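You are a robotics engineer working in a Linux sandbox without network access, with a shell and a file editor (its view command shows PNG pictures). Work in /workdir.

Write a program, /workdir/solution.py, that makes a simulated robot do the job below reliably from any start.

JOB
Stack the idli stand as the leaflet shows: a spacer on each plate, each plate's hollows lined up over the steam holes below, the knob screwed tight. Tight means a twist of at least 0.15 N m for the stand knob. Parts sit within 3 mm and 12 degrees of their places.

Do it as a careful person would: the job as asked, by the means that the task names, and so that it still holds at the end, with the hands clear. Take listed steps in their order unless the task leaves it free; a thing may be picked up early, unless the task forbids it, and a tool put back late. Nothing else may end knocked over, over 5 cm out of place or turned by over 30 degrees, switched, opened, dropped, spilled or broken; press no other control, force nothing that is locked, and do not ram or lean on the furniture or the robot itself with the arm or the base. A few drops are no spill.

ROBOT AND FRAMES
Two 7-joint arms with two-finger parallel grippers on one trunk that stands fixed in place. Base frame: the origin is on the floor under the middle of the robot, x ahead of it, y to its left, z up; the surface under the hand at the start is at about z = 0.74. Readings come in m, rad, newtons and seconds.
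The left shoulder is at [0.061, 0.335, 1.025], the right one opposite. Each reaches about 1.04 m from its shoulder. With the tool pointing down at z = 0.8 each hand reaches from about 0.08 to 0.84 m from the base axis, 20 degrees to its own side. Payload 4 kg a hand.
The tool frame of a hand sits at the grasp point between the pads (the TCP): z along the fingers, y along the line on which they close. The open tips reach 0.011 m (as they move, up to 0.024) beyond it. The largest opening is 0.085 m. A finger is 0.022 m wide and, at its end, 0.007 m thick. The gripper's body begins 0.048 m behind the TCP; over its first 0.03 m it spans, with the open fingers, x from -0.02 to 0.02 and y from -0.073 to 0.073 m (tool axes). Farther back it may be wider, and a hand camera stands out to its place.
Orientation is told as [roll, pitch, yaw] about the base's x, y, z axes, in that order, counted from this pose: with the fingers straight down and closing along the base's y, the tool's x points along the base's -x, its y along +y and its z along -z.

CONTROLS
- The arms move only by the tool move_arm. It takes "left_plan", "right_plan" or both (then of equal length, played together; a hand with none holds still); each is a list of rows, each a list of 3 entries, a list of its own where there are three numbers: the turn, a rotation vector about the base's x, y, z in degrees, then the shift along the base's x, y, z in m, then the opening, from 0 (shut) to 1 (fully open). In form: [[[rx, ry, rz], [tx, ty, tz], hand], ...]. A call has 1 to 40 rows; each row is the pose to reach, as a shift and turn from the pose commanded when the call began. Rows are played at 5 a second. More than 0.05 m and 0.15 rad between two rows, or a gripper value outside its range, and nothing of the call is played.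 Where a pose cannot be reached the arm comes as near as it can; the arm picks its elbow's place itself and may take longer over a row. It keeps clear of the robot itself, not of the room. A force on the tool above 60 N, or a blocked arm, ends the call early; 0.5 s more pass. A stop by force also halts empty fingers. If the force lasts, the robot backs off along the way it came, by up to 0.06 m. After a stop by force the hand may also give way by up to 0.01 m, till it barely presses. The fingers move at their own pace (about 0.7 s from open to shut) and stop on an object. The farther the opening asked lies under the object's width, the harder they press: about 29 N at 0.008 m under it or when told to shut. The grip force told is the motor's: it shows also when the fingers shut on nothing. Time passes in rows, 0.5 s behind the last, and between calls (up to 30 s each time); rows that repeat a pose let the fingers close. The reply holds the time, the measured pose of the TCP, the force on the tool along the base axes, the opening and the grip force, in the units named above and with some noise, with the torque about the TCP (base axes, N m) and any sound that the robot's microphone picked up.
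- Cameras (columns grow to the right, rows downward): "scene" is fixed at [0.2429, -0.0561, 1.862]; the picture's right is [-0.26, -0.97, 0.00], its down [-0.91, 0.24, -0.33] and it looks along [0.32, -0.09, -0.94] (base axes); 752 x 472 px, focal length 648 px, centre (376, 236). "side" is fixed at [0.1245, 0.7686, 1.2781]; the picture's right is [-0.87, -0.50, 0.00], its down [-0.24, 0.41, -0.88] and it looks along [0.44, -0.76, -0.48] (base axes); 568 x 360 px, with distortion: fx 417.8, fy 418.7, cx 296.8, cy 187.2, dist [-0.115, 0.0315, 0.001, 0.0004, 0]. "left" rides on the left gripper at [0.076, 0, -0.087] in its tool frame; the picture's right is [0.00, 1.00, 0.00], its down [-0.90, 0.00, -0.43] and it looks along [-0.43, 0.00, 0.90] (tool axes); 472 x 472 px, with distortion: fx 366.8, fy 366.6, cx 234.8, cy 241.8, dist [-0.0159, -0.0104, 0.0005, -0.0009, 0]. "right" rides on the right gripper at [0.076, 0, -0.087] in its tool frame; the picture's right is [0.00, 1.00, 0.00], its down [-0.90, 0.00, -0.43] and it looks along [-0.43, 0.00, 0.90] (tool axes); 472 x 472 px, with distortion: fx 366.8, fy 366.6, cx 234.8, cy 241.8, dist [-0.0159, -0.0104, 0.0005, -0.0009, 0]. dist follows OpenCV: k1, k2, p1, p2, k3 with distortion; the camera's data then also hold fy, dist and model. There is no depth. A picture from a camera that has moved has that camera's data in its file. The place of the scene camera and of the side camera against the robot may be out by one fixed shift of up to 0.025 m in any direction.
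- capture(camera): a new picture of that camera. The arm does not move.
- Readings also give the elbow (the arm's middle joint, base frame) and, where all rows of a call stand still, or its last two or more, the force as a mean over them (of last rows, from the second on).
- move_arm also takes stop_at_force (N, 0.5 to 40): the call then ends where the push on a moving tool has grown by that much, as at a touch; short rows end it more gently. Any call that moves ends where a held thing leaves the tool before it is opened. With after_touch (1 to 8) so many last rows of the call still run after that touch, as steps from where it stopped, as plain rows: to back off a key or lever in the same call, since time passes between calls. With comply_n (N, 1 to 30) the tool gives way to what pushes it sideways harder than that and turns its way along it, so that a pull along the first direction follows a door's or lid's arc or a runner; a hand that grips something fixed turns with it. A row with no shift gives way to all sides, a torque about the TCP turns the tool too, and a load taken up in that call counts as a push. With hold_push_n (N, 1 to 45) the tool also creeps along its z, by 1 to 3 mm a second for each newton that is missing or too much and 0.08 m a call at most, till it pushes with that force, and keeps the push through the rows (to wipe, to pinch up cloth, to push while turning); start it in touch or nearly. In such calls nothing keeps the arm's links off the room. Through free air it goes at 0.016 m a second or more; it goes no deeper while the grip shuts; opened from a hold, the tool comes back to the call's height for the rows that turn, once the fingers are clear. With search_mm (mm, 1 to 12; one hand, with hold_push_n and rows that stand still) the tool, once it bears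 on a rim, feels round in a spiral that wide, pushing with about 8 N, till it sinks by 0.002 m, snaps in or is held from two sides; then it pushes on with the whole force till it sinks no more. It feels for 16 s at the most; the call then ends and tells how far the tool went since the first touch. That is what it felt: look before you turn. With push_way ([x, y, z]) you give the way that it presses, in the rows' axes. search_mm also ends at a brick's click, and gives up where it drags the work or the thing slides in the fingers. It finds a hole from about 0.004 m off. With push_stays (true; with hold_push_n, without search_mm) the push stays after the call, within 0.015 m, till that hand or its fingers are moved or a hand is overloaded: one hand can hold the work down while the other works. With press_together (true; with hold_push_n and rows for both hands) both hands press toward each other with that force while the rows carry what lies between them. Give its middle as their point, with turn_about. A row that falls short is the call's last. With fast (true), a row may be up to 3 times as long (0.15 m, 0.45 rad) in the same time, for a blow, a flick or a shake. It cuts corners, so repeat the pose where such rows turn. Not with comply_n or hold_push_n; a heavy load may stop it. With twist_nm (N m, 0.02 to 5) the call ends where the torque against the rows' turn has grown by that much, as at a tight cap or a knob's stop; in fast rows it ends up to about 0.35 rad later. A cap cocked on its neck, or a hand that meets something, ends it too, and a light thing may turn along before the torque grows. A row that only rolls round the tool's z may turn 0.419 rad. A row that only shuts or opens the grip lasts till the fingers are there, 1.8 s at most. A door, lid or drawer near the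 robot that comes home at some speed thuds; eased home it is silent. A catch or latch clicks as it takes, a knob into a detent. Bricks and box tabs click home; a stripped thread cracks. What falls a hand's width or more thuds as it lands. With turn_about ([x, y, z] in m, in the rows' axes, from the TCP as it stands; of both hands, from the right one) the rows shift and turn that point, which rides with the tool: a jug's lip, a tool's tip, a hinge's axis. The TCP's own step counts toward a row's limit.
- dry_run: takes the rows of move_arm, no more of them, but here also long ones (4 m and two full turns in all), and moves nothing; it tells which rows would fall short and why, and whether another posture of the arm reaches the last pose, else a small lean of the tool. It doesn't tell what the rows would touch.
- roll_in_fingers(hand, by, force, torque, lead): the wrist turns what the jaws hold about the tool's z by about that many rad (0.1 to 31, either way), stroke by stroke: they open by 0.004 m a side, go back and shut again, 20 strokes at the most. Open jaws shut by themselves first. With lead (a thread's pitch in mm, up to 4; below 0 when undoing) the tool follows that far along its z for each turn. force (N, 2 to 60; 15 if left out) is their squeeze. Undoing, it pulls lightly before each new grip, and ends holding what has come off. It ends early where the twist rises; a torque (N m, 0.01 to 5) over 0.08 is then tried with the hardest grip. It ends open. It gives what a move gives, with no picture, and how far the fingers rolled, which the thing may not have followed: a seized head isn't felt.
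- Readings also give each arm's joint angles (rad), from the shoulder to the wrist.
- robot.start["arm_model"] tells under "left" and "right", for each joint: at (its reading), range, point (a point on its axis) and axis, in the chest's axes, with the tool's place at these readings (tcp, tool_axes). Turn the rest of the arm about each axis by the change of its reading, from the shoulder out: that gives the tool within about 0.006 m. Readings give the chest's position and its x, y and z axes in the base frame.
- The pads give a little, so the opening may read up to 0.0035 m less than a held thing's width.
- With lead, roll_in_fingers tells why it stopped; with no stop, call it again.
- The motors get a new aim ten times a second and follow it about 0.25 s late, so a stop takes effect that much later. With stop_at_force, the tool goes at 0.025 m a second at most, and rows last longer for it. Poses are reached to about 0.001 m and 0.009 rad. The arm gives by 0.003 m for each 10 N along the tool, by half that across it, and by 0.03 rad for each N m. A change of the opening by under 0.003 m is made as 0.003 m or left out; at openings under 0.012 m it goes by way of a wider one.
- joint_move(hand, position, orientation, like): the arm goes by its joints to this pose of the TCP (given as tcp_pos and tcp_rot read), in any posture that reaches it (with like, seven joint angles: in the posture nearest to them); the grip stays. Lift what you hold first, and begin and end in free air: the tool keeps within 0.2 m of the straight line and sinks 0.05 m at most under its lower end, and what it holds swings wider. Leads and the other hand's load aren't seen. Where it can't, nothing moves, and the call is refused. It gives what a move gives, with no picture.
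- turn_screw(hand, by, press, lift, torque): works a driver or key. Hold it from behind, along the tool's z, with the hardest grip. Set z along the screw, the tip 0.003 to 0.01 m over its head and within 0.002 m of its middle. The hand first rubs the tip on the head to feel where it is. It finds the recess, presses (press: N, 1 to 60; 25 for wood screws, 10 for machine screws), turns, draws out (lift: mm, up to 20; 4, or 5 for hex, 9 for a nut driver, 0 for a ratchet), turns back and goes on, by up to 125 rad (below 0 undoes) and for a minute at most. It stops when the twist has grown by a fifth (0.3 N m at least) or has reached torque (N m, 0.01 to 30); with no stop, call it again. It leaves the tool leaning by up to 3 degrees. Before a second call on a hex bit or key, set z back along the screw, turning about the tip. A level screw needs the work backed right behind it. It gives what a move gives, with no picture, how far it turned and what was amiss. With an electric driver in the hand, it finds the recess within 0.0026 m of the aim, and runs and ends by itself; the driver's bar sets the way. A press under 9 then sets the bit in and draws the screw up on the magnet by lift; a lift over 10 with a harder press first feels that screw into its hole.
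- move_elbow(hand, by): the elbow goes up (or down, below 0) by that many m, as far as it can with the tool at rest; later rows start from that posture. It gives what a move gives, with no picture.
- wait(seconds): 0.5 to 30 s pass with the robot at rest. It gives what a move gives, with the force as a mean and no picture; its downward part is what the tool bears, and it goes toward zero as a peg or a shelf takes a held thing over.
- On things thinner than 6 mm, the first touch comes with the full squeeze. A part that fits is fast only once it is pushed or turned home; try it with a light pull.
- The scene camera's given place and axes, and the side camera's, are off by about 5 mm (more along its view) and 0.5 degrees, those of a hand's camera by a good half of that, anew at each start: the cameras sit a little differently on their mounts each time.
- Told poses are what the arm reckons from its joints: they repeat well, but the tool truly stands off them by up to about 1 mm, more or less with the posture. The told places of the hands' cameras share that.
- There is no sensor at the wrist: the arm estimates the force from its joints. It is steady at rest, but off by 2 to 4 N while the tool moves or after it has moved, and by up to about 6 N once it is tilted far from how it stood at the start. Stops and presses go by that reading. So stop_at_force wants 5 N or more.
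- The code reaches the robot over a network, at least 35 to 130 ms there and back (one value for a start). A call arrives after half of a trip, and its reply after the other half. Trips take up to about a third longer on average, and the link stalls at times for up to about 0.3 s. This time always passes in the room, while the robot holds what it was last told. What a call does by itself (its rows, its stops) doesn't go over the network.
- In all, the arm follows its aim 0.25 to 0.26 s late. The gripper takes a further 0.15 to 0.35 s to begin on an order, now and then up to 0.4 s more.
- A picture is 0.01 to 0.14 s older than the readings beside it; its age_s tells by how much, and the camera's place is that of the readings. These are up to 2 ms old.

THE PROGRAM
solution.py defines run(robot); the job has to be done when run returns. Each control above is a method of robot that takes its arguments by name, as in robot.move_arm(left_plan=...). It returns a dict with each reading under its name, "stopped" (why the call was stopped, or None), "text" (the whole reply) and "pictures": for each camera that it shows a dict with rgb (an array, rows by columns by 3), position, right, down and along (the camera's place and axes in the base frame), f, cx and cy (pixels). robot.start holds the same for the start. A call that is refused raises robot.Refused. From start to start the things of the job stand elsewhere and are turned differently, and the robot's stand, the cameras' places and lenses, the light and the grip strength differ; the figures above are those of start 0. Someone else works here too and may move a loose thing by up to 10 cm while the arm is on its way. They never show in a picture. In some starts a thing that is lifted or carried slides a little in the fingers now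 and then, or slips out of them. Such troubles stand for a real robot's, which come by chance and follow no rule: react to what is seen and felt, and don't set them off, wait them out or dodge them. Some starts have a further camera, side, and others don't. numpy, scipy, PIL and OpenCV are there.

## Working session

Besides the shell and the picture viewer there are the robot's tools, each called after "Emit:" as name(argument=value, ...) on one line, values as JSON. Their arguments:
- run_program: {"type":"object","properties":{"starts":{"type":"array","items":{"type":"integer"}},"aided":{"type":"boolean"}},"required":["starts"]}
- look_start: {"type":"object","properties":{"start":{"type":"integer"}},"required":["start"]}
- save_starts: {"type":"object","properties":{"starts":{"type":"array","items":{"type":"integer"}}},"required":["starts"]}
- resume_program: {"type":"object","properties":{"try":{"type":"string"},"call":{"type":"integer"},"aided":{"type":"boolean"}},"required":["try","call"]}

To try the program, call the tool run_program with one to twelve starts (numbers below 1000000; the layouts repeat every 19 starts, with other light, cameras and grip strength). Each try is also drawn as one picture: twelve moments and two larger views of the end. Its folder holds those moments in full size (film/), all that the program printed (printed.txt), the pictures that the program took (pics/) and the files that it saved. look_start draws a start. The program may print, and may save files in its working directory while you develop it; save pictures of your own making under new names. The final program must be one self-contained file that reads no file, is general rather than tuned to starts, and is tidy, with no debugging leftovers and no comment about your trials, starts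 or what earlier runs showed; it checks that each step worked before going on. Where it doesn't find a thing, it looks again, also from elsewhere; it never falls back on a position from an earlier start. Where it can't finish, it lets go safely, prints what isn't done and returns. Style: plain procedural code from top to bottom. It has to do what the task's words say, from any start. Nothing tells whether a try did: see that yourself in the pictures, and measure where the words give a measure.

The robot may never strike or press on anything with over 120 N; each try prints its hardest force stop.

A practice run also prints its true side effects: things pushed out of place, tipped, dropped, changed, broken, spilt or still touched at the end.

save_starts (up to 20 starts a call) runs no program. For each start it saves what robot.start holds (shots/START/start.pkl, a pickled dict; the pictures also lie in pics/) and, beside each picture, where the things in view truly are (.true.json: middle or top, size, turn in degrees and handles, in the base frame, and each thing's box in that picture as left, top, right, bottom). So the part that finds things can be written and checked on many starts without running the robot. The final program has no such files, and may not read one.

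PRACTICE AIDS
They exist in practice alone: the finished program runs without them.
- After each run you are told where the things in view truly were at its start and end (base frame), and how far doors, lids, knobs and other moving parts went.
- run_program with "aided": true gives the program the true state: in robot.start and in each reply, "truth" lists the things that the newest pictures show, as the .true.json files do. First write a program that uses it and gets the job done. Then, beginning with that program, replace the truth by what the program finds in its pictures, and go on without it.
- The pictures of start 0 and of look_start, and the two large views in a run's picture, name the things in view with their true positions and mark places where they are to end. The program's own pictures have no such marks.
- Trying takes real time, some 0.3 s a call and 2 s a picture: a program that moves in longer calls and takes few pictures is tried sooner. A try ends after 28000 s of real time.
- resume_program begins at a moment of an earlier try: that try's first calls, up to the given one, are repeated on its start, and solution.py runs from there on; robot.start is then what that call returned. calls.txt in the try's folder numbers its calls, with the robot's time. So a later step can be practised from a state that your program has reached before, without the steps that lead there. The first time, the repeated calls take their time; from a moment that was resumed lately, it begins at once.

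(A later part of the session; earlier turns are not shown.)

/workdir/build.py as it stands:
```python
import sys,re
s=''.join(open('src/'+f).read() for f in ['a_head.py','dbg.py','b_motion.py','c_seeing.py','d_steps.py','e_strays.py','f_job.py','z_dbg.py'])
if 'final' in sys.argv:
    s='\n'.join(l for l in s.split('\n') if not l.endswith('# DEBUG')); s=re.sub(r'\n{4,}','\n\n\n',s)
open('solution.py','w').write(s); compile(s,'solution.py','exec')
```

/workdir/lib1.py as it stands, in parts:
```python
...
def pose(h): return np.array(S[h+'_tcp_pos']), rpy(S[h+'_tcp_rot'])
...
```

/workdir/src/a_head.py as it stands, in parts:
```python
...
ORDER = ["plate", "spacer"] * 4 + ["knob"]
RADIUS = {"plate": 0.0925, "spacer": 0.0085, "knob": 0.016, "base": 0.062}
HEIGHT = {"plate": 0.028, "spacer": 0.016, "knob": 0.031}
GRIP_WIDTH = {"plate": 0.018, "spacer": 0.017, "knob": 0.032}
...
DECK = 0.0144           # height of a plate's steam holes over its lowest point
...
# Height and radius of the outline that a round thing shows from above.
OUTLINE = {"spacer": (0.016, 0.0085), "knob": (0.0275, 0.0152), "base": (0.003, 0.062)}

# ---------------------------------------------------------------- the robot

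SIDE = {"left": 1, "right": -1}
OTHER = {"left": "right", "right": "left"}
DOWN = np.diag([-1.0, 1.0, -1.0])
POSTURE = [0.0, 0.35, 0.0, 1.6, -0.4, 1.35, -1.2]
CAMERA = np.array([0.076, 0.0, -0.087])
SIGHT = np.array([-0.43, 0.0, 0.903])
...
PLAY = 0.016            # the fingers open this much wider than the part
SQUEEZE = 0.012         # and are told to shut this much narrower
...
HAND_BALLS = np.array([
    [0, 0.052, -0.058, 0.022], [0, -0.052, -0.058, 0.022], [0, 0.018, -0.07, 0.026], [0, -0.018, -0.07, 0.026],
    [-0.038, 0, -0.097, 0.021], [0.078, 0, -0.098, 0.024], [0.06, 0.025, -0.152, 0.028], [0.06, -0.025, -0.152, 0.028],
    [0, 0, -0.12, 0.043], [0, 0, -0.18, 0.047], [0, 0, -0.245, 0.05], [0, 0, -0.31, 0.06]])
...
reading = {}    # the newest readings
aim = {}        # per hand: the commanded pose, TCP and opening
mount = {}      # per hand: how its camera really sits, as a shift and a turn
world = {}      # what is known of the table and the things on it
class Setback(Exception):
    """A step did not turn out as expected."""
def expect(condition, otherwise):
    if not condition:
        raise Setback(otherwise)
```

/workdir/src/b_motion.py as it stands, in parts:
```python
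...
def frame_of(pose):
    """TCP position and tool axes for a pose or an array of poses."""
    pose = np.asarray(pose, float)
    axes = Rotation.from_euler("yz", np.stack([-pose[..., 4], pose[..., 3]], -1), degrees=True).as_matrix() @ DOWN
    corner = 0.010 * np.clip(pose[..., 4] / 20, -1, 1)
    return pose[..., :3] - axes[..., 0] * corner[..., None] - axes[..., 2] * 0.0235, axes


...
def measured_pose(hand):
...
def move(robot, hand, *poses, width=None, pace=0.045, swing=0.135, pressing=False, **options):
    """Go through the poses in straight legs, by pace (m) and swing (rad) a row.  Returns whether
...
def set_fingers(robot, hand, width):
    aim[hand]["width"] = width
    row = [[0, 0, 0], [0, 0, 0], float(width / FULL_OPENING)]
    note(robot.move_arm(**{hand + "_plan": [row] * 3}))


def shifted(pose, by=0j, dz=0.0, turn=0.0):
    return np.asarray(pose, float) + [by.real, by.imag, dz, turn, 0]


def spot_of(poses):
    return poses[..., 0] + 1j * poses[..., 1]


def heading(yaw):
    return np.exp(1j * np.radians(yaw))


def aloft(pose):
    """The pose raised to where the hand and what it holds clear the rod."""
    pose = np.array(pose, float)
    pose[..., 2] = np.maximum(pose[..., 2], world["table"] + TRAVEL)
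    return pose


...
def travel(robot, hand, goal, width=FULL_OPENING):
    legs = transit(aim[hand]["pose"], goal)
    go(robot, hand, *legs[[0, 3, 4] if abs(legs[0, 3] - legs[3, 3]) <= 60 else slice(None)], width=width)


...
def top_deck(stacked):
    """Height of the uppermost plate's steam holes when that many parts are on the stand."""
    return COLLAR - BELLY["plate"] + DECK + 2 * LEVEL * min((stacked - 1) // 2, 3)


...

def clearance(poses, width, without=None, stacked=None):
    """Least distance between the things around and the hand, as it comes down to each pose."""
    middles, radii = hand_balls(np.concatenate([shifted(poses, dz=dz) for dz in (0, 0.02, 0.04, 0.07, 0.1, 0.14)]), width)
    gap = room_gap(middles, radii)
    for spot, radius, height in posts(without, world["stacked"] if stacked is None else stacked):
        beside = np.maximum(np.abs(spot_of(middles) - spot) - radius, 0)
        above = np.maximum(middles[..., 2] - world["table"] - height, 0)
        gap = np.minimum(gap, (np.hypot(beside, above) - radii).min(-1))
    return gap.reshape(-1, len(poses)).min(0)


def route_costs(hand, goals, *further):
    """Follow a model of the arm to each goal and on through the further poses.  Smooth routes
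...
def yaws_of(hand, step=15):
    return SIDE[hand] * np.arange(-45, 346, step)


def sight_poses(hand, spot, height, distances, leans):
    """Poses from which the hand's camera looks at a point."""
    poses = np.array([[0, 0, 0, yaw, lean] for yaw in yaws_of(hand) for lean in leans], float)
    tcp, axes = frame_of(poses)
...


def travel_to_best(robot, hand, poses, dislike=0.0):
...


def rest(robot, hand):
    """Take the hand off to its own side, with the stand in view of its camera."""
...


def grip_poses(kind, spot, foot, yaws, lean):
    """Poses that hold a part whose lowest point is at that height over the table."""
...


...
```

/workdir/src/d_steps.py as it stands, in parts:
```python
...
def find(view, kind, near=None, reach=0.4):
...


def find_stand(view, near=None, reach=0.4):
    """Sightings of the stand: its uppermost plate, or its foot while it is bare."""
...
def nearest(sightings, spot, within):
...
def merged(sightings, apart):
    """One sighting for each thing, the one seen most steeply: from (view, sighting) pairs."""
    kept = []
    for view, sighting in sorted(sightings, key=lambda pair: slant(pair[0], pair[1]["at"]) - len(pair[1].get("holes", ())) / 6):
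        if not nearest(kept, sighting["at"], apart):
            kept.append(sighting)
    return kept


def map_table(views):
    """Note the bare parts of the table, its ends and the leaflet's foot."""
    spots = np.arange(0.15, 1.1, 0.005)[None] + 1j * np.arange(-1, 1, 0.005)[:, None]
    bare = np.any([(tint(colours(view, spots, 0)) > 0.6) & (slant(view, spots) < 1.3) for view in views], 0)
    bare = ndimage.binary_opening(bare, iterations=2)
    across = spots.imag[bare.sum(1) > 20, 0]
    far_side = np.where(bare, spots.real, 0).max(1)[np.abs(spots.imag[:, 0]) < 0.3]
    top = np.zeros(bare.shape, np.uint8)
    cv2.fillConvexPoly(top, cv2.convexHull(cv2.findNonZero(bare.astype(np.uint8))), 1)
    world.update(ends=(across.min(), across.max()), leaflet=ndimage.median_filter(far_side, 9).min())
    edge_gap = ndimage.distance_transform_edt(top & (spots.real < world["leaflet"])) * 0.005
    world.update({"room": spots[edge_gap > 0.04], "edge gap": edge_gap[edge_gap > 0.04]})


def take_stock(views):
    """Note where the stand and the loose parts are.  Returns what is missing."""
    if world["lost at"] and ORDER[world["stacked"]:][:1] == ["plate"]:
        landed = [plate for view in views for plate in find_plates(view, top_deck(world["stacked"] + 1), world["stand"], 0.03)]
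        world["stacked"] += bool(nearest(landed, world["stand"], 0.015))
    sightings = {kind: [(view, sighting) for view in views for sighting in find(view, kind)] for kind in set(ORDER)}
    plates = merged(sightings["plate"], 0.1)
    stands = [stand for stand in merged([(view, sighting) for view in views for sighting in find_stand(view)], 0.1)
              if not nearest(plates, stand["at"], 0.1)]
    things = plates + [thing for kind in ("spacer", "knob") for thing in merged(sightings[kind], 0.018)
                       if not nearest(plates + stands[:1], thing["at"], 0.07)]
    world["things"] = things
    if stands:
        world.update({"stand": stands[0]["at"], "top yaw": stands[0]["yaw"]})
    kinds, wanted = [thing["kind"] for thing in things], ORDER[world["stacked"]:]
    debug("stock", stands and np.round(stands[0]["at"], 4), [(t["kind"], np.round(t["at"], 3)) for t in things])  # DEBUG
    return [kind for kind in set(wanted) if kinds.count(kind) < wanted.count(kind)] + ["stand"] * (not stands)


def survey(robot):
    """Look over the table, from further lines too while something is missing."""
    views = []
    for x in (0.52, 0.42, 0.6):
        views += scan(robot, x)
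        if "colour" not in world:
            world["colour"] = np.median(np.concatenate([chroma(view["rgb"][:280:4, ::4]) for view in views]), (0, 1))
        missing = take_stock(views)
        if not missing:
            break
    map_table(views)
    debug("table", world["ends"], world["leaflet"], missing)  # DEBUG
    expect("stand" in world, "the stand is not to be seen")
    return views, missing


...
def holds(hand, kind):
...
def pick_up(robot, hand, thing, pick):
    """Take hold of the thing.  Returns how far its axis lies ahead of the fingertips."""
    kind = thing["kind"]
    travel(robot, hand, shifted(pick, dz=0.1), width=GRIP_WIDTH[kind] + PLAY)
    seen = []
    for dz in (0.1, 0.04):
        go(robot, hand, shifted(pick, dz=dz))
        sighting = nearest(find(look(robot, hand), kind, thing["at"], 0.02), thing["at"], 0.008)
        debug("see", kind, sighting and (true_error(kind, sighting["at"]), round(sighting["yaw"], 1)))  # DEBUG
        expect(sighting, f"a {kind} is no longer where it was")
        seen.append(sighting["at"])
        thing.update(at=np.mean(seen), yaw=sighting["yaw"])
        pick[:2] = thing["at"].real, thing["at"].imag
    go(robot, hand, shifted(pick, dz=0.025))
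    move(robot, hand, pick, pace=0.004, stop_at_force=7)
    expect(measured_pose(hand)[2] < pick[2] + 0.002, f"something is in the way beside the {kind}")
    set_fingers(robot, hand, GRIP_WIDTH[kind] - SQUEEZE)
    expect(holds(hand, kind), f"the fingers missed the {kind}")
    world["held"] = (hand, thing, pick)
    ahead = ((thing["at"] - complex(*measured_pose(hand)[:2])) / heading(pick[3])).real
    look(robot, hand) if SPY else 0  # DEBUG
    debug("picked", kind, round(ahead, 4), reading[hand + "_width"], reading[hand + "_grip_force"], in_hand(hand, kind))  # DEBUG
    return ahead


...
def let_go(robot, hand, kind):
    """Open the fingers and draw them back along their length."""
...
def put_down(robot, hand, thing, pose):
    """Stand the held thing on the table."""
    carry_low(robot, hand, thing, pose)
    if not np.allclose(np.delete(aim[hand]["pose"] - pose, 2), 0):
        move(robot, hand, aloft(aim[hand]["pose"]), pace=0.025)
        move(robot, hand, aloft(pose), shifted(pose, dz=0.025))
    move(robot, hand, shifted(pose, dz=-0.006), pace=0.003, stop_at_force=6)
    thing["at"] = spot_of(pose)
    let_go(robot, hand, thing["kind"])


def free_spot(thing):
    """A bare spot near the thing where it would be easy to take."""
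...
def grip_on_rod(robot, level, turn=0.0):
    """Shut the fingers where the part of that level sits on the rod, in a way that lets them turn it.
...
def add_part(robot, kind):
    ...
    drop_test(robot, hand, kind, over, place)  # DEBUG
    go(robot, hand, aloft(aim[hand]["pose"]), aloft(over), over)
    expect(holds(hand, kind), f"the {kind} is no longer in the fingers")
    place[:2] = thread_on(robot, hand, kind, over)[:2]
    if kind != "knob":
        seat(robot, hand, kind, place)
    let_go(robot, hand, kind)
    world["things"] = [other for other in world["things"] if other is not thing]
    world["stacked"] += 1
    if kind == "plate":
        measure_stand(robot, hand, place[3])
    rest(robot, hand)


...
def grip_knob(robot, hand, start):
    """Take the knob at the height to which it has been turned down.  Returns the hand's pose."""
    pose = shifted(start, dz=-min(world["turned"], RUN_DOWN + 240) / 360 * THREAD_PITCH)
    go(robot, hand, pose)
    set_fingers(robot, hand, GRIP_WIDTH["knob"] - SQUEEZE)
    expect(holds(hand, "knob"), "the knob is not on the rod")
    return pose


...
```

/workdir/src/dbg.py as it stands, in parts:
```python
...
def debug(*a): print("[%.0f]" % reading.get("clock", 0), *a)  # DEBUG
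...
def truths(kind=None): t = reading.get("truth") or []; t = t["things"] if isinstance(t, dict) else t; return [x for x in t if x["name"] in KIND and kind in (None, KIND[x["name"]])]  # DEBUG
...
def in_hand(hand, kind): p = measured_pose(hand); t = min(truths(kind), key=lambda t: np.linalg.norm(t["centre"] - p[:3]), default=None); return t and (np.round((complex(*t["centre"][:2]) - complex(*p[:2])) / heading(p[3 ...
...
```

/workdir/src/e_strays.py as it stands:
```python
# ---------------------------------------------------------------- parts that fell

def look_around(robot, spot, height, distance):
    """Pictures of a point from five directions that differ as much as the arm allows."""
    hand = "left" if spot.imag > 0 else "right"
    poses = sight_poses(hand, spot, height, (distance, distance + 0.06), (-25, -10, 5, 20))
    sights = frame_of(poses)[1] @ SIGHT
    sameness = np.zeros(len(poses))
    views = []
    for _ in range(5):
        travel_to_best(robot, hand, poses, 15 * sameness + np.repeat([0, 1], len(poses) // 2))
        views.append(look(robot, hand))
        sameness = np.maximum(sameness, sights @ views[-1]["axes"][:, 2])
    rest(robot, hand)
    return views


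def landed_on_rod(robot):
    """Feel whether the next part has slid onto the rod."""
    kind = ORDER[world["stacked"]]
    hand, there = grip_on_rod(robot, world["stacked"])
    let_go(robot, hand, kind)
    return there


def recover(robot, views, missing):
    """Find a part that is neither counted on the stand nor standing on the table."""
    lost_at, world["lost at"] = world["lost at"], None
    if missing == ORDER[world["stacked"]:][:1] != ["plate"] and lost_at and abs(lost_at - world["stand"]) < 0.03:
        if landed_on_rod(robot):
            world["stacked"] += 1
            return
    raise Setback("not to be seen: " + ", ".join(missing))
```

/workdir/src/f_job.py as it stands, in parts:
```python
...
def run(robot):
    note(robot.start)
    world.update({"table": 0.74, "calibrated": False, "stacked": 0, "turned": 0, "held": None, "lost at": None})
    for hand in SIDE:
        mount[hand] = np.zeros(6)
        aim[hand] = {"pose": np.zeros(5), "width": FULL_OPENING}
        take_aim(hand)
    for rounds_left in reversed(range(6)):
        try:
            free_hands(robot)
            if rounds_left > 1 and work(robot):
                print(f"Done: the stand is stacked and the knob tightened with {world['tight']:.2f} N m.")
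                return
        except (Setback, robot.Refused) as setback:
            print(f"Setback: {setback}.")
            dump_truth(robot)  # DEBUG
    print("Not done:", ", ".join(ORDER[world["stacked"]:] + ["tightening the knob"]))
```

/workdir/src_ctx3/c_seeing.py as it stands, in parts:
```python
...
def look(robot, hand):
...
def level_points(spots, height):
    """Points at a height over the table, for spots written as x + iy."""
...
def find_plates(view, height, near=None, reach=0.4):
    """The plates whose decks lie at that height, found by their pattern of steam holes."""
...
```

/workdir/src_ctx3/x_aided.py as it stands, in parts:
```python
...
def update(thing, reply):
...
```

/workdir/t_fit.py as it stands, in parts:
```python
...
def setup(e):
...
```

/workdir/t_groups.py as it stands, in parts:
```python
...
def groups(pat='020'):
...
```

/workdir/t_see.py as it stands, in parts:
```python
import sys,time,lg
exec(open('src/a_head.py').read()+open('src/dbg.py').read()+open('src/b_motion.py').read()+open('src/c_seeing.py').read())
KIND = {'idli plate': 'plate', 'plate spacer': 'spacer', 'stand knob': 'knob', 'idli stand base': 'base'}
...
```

```bash
cd /workdir && python - <<'E'
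def sub(f,a,b):
    s=open(f).read(); assert s.count(a)==1,(f,a,s.count(a)); open(f,'w').write(s.replace(a,b))
H,M,C,D,ES,J='src/a_head.py','src/b_motion.py','src/c_seeing.py','src/d_steps.py','src/e_strays.py','src/f_job.py'
sub(H,'''"base": (0.003, 0.062)}
''','''"base": (0.003, 0.062)}
# The shape of a part, measured along its axis from its waist, where it is gripped: the waist's height,
# its cylinders (lower end, upper end, radius) and the mouths of its bore.
WAIST = {"plate": 0.021, "spacer": 0.008, "knob": 0.022}
CYLINDERS = {"plate": [(-0.0065, -0.003, 0.0925), (-0.006, 0.007, 0.009)], "spacer": [(-0.008, 0.008, 0.0085)],
             "knob": [(-0.0057, 0.0057, 0.0155), (-0.022, -0.009, 0.0085)]}
MOUTHS = {"plate": [0.007], "spacer": [-0.008, 0.008], "knob": [-0.022]}
BORE_RADIUS = 0.0047
''')
sub(M,'''def clearance(poses, width, without=None, stacked=None):
    """Least distance between the things around and the hand, as it comes down to each pose."""
''','''def clearance(poses, width, without=None, stacked=None, dipping=False):
    """Least distance between the things around and the hand, as it comes down to each pose.
    Dipping fingers may reach into a plate."""
''')
sub(M,'''        gap = np.minimum(gap, (np.hypot(beside, above) - radii).min(-1))
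''','''        counted = len(HAND_BALLS) if dipping and radius == RADIUS["plate"] else None
        gap = np.minimum(gap, (np.hypot(beside, above) - radii)[:, :counted].min(-1))
''')
sub(D,'''    """One sighting for each thing, the one seen most steeply: from (view, sighting) pairs."""
''','''    """From (view, sighting) pairs, the best sighting of each thing.  What was seen most often comes first."""
''')
sub(D,'''            kept.append(sighting)
    return kept
''','''            kept.append(sighting)
    return sorted(kept, key=lambda thing: -sum(abs(other["at"] - thing["at"]) < apart for _, other in sightings))
''')
sub(D,'''world.update({"room": spots[edge_gap > 0.04], "edge gap": edge_gap[edge_gap > 0.04]})''','''world.update({"room": spots[edge_gap > 0.04], "edge gap": edge_gap[edge_gap > 0.04]})''')
s=open(D).read()
a=s.index('def take_stock(views):'); b=s.index('def survey(robot):')
s=s[:a]+'''def take_stock(views):
    """Note where the stand and the loose parts are.  Returns what is missing, plates first.
    A thing that could twice not be used where it lies counts as missing."""
    if world["lost at"] and ORDER[world["stacked"]:][:1] == ["plate"]:
        landed = [plate for view in views for plate in find_plates(view, top_deck(world["stacked"] + 1), world["stand"], 0.03)]
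        world["stacked"] += bool(nearest(landed, world["stand"], 0.015))
    wanted = ORDER[world["stacked"]:]
    sightings = {kind: [(view, sighting) for view in views for sighting in find(view, kind)] for kind in HEIGHT}
    plates = merged(sightings["plate"], 0.1)[:wanted.count("plate")]
    stands = [stand for stand in merged([(view, sighting) for view in views for sighting in find_stand(view)], 0.1)
              if not nearest(plates, stand["at"], 0.1)]
    if stands:
        world.update({"stand": stands[0]["at"], "top yaw": stands[0]["yaw"]})
    things = list(plates)
    for kind in ("spacer", "knob"):
        things += [thing for thing in merged(sightings[kind], 0.014)
                   if not nearest(plates + stands[:1], thing["at"], 0.07)][:wanted.count(kind)]
    world["things"] = [thing for thing in things if sum(abs(spot - thing["at"]) < 0.015 for spot in world["tried"]) < 2]
    kinds = [thing["kind"] for thing in world["things"]]
    debug("stock", world["stacked"], stands and np.round(stands[0]["at"], 4), [(t["kind"], np.round(t["at"], 3)) for t in things])  # DEBUG
    return [kind for kind in HEIGHT if kinds.count(kind) < wanted.count(kind)] + ["stand"] * (not stands)


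'''+s[b:]
open(D,'w').write(s)
sub(D,'''    kind = thing["kind"]
    travel(robot, hand, shifted(pick, dz=0.1)''','''    kind = thing["kind"]
    world["tried"].append(thing["at"])
    travel(robot, hand, shifted(pick, dz=0.1)''')
sub(D,'''    world["stacked"] += 1
    if kind == "plate":''','''    world.update(stacked=world["stacked"] + 1, tried=[])
    if kind == "plate":''')
sub(D,'shifted(pose, dz=-0.006), pace=0.003, stop_at_force=6)','shifted(pose, dz=-0.009), pace=0.003, stop_at_force=6)')
sub(D,'''    expect(holds(hand, "knob"), "the knob is not on the rod")
''','''    if not holds(hand, "knob"):
        world.update({"stacked": len(ORDER) - 1, "turned": 0, "lost at": world["stand"]})
        raise Setback("the knob is not on the rod")
''')
sub(J,'"held": None, "lost at": None})','"held": None, "lost at": None, "tried": []})')
sub(J,'reversed(range(6))','reversed(range(10))')
sub(J,'''        recover(robot, views, missing)
''','''        recover(robot, views, missing[0])
''')
open(ES,'w').write('''# ---------------------------------------------------------------- parts that fell

def unit(vectors):
    return vectors / np.linalg.norm(vectors, axis=-1, keepdims=True)


def edge_samples(kind):
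    """Rows for points on a part's edges: the point and the edge's direction, both as (along the axis, sideways,
    toward the camera), then the way that the end face there looks, and whether the point always shows."""
    rings = [(end, radius, face) for low, high, radius in CYLINDERS[kind] for end, face in ((low, -1), (high, 1))]
    rows = []
    for end, radius, face in rings + [(end, BORE_RADIUS, np.sign(end)) for end in MOUTHS[kind]]:
        count = 8 if radius == BORE_RADIUS else 32 if radius == RADIUS["plate"] else 12
        rows += [[end, radius * way.real, radius * way.imag, 0, -way.imag, way.real, face, way.imag > 0 and count > 8]
                 for way in heading(360 * (np.arange(count) + 0.5) / count)]
    for (low, high, radius), share, side in itertools.product(CYLINDERS[kind], (0.2, 0.5, 0.8), (-1, 1)):
        rows.append([low + share * (high - low), side * radius, 0, 1, 0, 0, 0, True])
    return np.array(rows, np.float32)


def edge_map(view, blur):
    """The edges of the undistorted picture, as complex numbers of twice their angle."""
    lens = np.c_[np.diag([*view["focal"], 1])[:, :2], [*view["centre"], 1]]
    down, right = np.gradient(np.log(cv2.undistort(view["rgb"], lens, np.array(view["dist"])) + 30), axis=(0, 1))
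    edges = ((down - 1j * right) ** 2).mean(-1)
    return ndimage.gaussian_filter(edges / (np.abs(edges) + 0.03 ** 2), blur)


def edge_match(views, maps, samples, lies):
    """How well a part's edges follow the pictures' edges, up to 1.  A lie is the waist's place and the axis."""
    total, count = np.zeros(len(lies)), np.zeros(len(lies))
    for view, edges in zip(views, maps):
        seat = mount[view["hand"]]
        turn = view["axes"] @ Rotation.from_rotvec(seat[3:]).as_matrix()
        waist = (lies[:, :3] - view["position"] - view["axes"] @ seat[:3]) @ turn
        seen = (np.abs(waist[:, :2]).max(1) < 0.6 * waist[:, 2]) & (waist[:, 1] < 0.3 * waist[:, 2])
        waist, axis = np.float32(waist[seen]), np.float32(lies[seen, 3:] @ turn)
        side = unit(np.cross(axis, waist))
        frame = np.stack([axis, side, np.cross(axis, side)], -1)
        x, y, z = (frame @ samples[:, :3].T + waist[..., None]).transpose(1, 0, 2)
        dx, dy, dz = (frame @ samples[:, 3:6].T).transpose(1, 0, 2)
        way = dx - x / z * dz + 1j * (dy - y / z * dz)
        rows = np.clip(y / z * view["focal"][1] + view["centre"][1] + 0.5, 0, edges.shape[0] - 1).astype(int)
        columns = np.clip(x / z * view["focal"][0] + view["centre"][0] + 0.5, 0, edges.shape[1] - 1).astype(int)
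        shown = (samples[:, 7] > 0) | ((axis * waist).sum(1)[:, None] * samples[:, 6] < 0)
        agreement = (edges[rows, columns] * way.conj() ** 2).real / (np.abs(way) + 1e-6)
        total[seen] += (shown * agreement).sum(1) / (shown * np.abs(way)).sum(1)
        count += seen
    return total / np.maximum(count, 4)


def fit_stray(views, kind, near, reach, floor):
    """Search a surface of that height for a part that may lie any way round.  Returns its lie and the match."""
    chance, samples, large = np.random.default_rng(0), edge_samples(kind), kind == "plate"
    size = 3 if large else 1
    known = [(thing["at"], RADIUS[thing["kind"]]) for thing in world["things"]]
    known.append((world["stand"], RADIUS["plate" if world["stacked"] else "base"]))

    def rate(lies, blur):
        maps = [edge_map(view, blur) for view in views]
        match = np.concatenate([edge_match(views, maps, samples, part) for part in np.array_split(lies, len(lies) // 1000)])
        for spot, radius in known:
            match *= np.abs(spot_of(lies) - spot) > (0.02 if large else 0.013 if floor else max(radius - 0.005, 0.013))
        return match * (lies[:, 0] < world["leaflet"] + 0.02)

    count = 300000
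    spots = near + reach * chance.random(count) ** 0.8 * heading(360 * chance.random(count))
    low, high = (0.02, 0.12) if large else (-0.007 if floor else 0.007, WAIST[kind] + 0.002)
    lies = np.c_[level_points(spots, floor + chance.uniform(low, high, count)),
                 unit(chance.normal(size=(count, 3)) + [0, 0, 2 * large])]
    lies = lies[np.argsort(-rate(lies, 2 * size))[:100]]
    for step, blur in zip(np.geomspace(1, 0.12, 14), np.geomspace(2 * size, 0.8, 14)):
        tries = np.repeat(lies[:, None], 30, 1)
        tries[:, 1:] += chance.normal(size=tries[:, 1:].shape) * step * np.repeat([0.0015 * size, 0.25 / size], 3)
        tries[..., 3:] = unit(tries[..., 3:])
        match = rate(tries.reshape(-1, 6), blur).reshape(-1, 30)
        lies = tries[np.arange(len(lies)), match.argmax(1)]
    lie = lies[match.max(1).argmax()]
    if kind != "knob":
        lie[3:] *= np.sign(lie[5])
    debug("stray", kind, round(floor, 3), lie, round(match.max(), 3), [(t["centre"], t["tilt"]) for t in truths(kind) if np.linalg.norm(t["centre"] - lie[:3]) < 0.04])  # DEBUG
    return lie, match.max()


def look_around(robot, spot, height, distance):
    """Pictures of a point from five directions that differ as much as the arm allows."""
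    hand = "left" if spot.imag > 0 else "right"
    poses = sight_poses(hand, spot, height, (distance, distance + 0.06), (-25, -10, 5, 20))
    sights = frame_of(poses)[1] @ SIGHT
    farther, sameness = np.repeat([0, 1], len(poses) // 2), np.zeros(len(poses))
    views = []
    for _ in range(5):
        travel_to_best(robot, hand, poses, farther + 15 * sameness)
        views.append(look(robot, hand))
        sameness = np.maximum(sameness, sights @ views[-1]["axes"][:, 2])
    rest(robot, hand)
    return views


def find_stray(robot, views, kind):
    """Look closely at the places where the part may be.  Returns its lie and the height of what it lies on."""
    lost_at = world["lost at"] or world["stand"]
    lie, match = fit_stray(views, kind, lost_at, 0.35 if kind == "plate" else 0.7, 0)
    if kind == "plate":
        places = [(spot_of(lie), 0.04, 0), (lost_at, 0.15, 0)]
    else:
        places = [(thing["at"], 0.085, DECK) for thing in world["things"] if thing["kind"] == "plate"]
        places += [(world["stand"], 0.085, top_deck(world["stacked"]))] * (world["stacked"] > 0)
        places.sort(key=lambda place: abs(place[0] - lost_at))
        places.insert(0 if match > 0.44 else 1, (spot_of(lie), 0.02, 0))
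    for spot, reach, floor in places:
        distance = 0.24 + reach + 0.06 if kind == "plate" else 0.24
        lie, match = fit_stray(look_around(robot, spot, floor + WAIST[kind], distance), kind, spot, reach, floor)
        if match > (0.33 if kind == "knob" else 0.39):
            return lie, floor
    raise Setback(f"a {kind} is nowhere to be seen")


def plan_righting(kind, lie, width, dipping, goal):
    """How to take a part as it lies and set it down at the goal as upright as the hand can turn it:
    (hand, pick pose, place pose), or None."""
    azimuth = np.angle(spot_of(lie[3:]), deg=True)
    best, best_cost = None, np.inf
    for hand in SIDE:
        picks = np.array([[0, 0, 0, yaw + azimuth % 15, lean] for yaw in yaws_of(hand) for lean in range(-50, 41, 10)])
        tcps, axes = frame_of(picks)
        picks[:, :3] = lie[:3] - axes[..., 2] * (0.0155 if width > 0.04 else 0.0195) - tcps
        picks[:, 2] = np.maximum(picks[:, 2], world["table"] + 0.002)
        skew = np.abs(axes[..., 1] @ lie[3:])
        tilt = np.degrees(np.arctan2((spot_of(lie[3:]) / heading(picks[:, 3])).real, lie[5])) * (skew < 0.5)
        leans = np.clip(picks[:, 4] + tilt, -55, 45)
        dislike = 4 * skew + 6 * skew * np.sqrt(1 - skew ** 2) + np.abs(picks[:, 4] + tilt - leans) / 20
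        dislike += np.abs(leans) / 10 if kind == "plate" else np.abs(picks[:, 4]) / (15 if dipping else 35)
        dislike[clearance(picks, width, dipping=dipping) < 0.003] = np.inf
        easiest = np.argsort(route_costs(hand, picks) + dislike)[:30].repeat(5)
        picks, dislike = picks[easiest], dislike[easiest]
        places = grip_poses(kind, goal, 0, picks[:, 3] + np.tile([-90, -45, 0, 45, 90], 30), 0)
        places[:, 4] = leans[easiest]
        turned = np.c_[aloft(picks)[:, :4], places[:, 4]]
        costs = route_costs(hand, picks, aloft(picks), turned, aloft(places), places) + dislike
        costs[clearance(places, width) < 0.005] = np.inf
        if costs.min() < best_cost:
            best, best_cost = (hand, picks[costs.argmin()], places[costs.argmin()]), costs.min()
    debug("righting", round(best_cost, 2), best)  # DEBUG
    return best


def right_stray(robot, kind, lie, floor):
    """Take a part as it lies and stand it on a bare spot of the table."""
    thing, width = {"kind": kind, "at": spot_of(lie)}, GRIP_WIDTH[kind]
    if kind == "knob" and floor and lie[5] < -0.5:
        low, high, neck_radius = CYLINDERS["knob"][1]
        lie, width = np.r_[lie[:3] + lie[3:] * (low + high) / 2, lie[3:]], 2 * neck_radius
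    opening = width + (0.011 if floor else PLAY)
    plan = plan_righting(kind, lie, opening, floor > 0, free_spot(thing))
    expect(plan, f"a {kind} is out of reach")
    hand, pick, place = plan
    travel(robot, hand, shifted(pick, dz=0.03), width=opening)
    if not move(robot, hand, pick, pace=0.003, stop_at_force=6):
        move(robot, hand, shifted(aim[hand]["pose"], dz=0.001))
    debug("down", (measured_pose(hand) - pick)[:3] * 1000)  # DEBUG
    set_fingers(robot, hand, width - SQUEEZE)
    debug("gripped", reading[hand + "_width"], in_hand(hand, kind))  # DEBUG
    expect(reading[hand + "_width"] > width - 0.005, f"the fingers missed the {kind}")
    lifted = shifted(pick, dz=0.02)
    if kind == "plate" and abs(thing["at"] - world["stand"]) > 0.02:
        lifted = shifted(lifted, 0.025 * heading(np.angle(thing["at"] - world["stand"], deg=True)))
    move(robot, hand, lifted, pace=0.008)
    move(robot, hand, aloft(lifted), np.r_[aloft(lifted)[:4], place[4]])
    put_down(robot, hand, thing, place)
    world.update({"lost at": thing["at"], "tried": []})


def recover(robot, views, kind):
    """Deal with a part that is neither counted on the stand nor standing ready on the table."""
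    expect(kind != "stand", "the stand is not to be seen")
    lost_over_rod = world["lost at"] and abs(world["lost at"] - world["stand"]) < 0.03
    if kind != "plate" and kind == ORDER[world["stacked"]] and lost_over_rod:
        hand, on_rod = grip_on_rod(robot, world["stacked"])
        debug("probe", on_rod, reading[hand + "_width"])  # DEBUG
        let_go(robot, hand, kind)
        if on_rod:
            world["stacked"] += 1
            return
        rest(robot, hand)
    right_stray(robot, kind, *find_stray(robot, views, kind))


''')
E
python build.py && cat > t_est2.py <<'E'
import time,sys,numpy as np,solution as S
from t_groups import groups,setup
for f,g,es in groups():
    if g[1]=='scan': continue
    views=[setup(e) for e in es]; S.reading['truth']=list({tuple(t['centre']):t for e in es for t in e['truth']}.values()); t0=time.time()
    S.world.update(things=[],leaflet=0.8); stand=es[0]['stand']; print(f,g[:2],end=' ')
    for kind in ['spacer','knob'] if g[1]=='clean' else [g[1].split()[0]]:
        if kind=='plate': S.fit_stray(views,kind,g[2],0.04,0)
        elif 'stack' in g[1] or g[1]=='clean': S.fit_stray(views,kind,stand,0.085,g[3])
        else: S.fit_stray(views,kind,g[2],0.02,0)
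print(time.time()-t0)
E
python t_est2.py | cut -c1-190
```

```text
start1 (22, 'clean') [0] stray spacer 0.03 [ 0.7144 -0.0667  0.7679  0.6399 -0.2114  0.7388] 0.351 []
[0] stray knob 0.03 [ 0.7066 -0.0672  0.7727 -0.7531  0.1847 -0.6315] 0.225 []
start1 (29, 'spacer') [0] stray spacer 0 [ 0.4929 -0.0401  0.7478 -0.0002 -0.0083  1.    ] 0.689 [([0.493, -0.04, 0.748], 180)]
start1 (36, 'spacer on stack') [0] stray spacer 0.03 [ 0.5919 -0.0108  0.7795  0.9993  0.0102  0.0362] 0.488 [([0.592, -0.01, 0.779], 90)]
start1 (45, 'knob on stack') [0] stray knob 0.03 [ 0.6377 -0.1145  0.7757  0.8391  0.5399 -0.0666] 0.541 [([0.632, -0.118, 0.775], 95)]
start14 (22, 'clean') [0] stray spacer 0.03 [ 0.5008 -0.0505  0.7728 -0.6379  0.5782  0.5088] 0.337 []
[0] stray knob 0.03 [ 0.5144 -0.1136  0.7647 -0.5886  0.3369 -0.7349] 0.231 []
start14 (29, 'spacer') [0] stray spacer 0 [ 0.3664 -0.0729  0.7487 -0.9842 -0.1766  0.0127] 0.561 [([0.366, -0.072, 0.749], 90)]
start14 (36, 'spacer on stack') [0] stray spacer 0.03 [ 0.5155 -0.1141  0.768   0.4776  0.8777  0.0388] 0.514 [([0.515, -0.114, 0.768], 90)]
start14 (45, 'knob') [0] stray knob 0 [ 0.4304  0.0798  0.7485  0.0208 -0.0315 -0.9993] 0.654 [([0.43, 0.081, 0.756], 180)]
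start15 (33, 'clean') [0] stray spacer 0.062 [ 0.5613 -0.0574  0.8058  0.1863 -0.5932  0.7832] 0.329 []
[0] stray knob 0.062 [ 0.5649 -0.0548  0.8085 -0.0198  0.728   0.6853] 0.234 []
start15 (40, 'spacer') [0] stray spacer 0 [ 0.373  -0.2842  0.7493  0.3678 -0.9299  0.0073] 0.542 [([0.373, -0.285, 0.749], 90)]
start15 (47, 'spacer') [0] stray spacer 0 [ 0.406  -0.0032  0.7481  0.9835  0.1798  0.0214] 0.539 [([0.407, -0.004, 0.749], 90), ([0.426, -0.031, 0.748], 0)]
start15 (54, 'spacer on stack') [0] stray spacer 0.062 [ 0.4789 -0.0134  0.7982  0.9186  0.3948  0.018 ] 0.452 [([0.479, -0.012, 0.798], 88)]
start15 (71, 'plate') [0] stray plate 0 [ 0.4826  0.176   0.7678 -0.0202  0.2012  0.9793] 0.62 [([0.483, 0.176, 0.762], 8)]
start2 (33, 'clean') [0] stray spacer 0.062 [ 0.5808 -0.078   0.7946 -0.9787  0.0256  0.2039] 0.347 []
[0] stray knob 0.062 [ 0.5951 -0.0842  0.7984  0.8524 -0.2212 -0.4737] 0.217 []
start2 (40, 'spacer on stack') [0] stray spacer 0.062 [ 0.6299 -0.0535  0.8004 -0.6922 -0.7191  0.0606] 0.478 [([0.63, -0.054, 0.8], 90)]
start2 (49, 'spacer on stack') [0] stray spacer 0.062 [ 0.6304 -0.0529  0.7997 -0.706  -0.7079  0.0208] 0.5 [([0.631, -0.053, 0.8], 90)]
start2 (56, 'knob on stack') [0] stray knob 0.062 [ 0.6419 -0.0911  0.8248  0.0032  0.0317  0.9995] 0.388 [([0.642, -0.091, 0.818], 0)]
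start8 (35, 'clean') [0] stray spacer 0.062 [ 0.4481  0.052   0.8039 -0.7945  0.5967  0.1128] 0.339 []
[0] stray knob 0.062 [ 0.5398 -0.0556  0.814  -0.5148  0.3657  0.7754] 0.226 []
start8 (42, 'spacer on stack') [0] stray spacer 0.062 [ 0.4492  0.0535  0.8046 -0.7871  0.6083  0.1021] 0.325 []
start8 (49, 'spacer on stack') [0] stray spacer 0.062 [ 0.4696  0.0122  0.8107 -0.0436 -0.0283  0.9986] 0.593 [([0.469, 0.012, 0.811], 0)]
start8 (56, 'spacer') [0] stray spacer 0 [ 0.519   0.182   0.7494  0.3454 -0.9378  0.0367] 0.574 [([0.518, 0.182, 0.749], 90)]
start8 (73, 'plate') [0] stray plate 0 [0.5914 0.0615 0.8067 0.5274 0.3858 0.757 ] 0.534 [([0.586, 0.058, 0.801], 41)]
5.714258670806885
```

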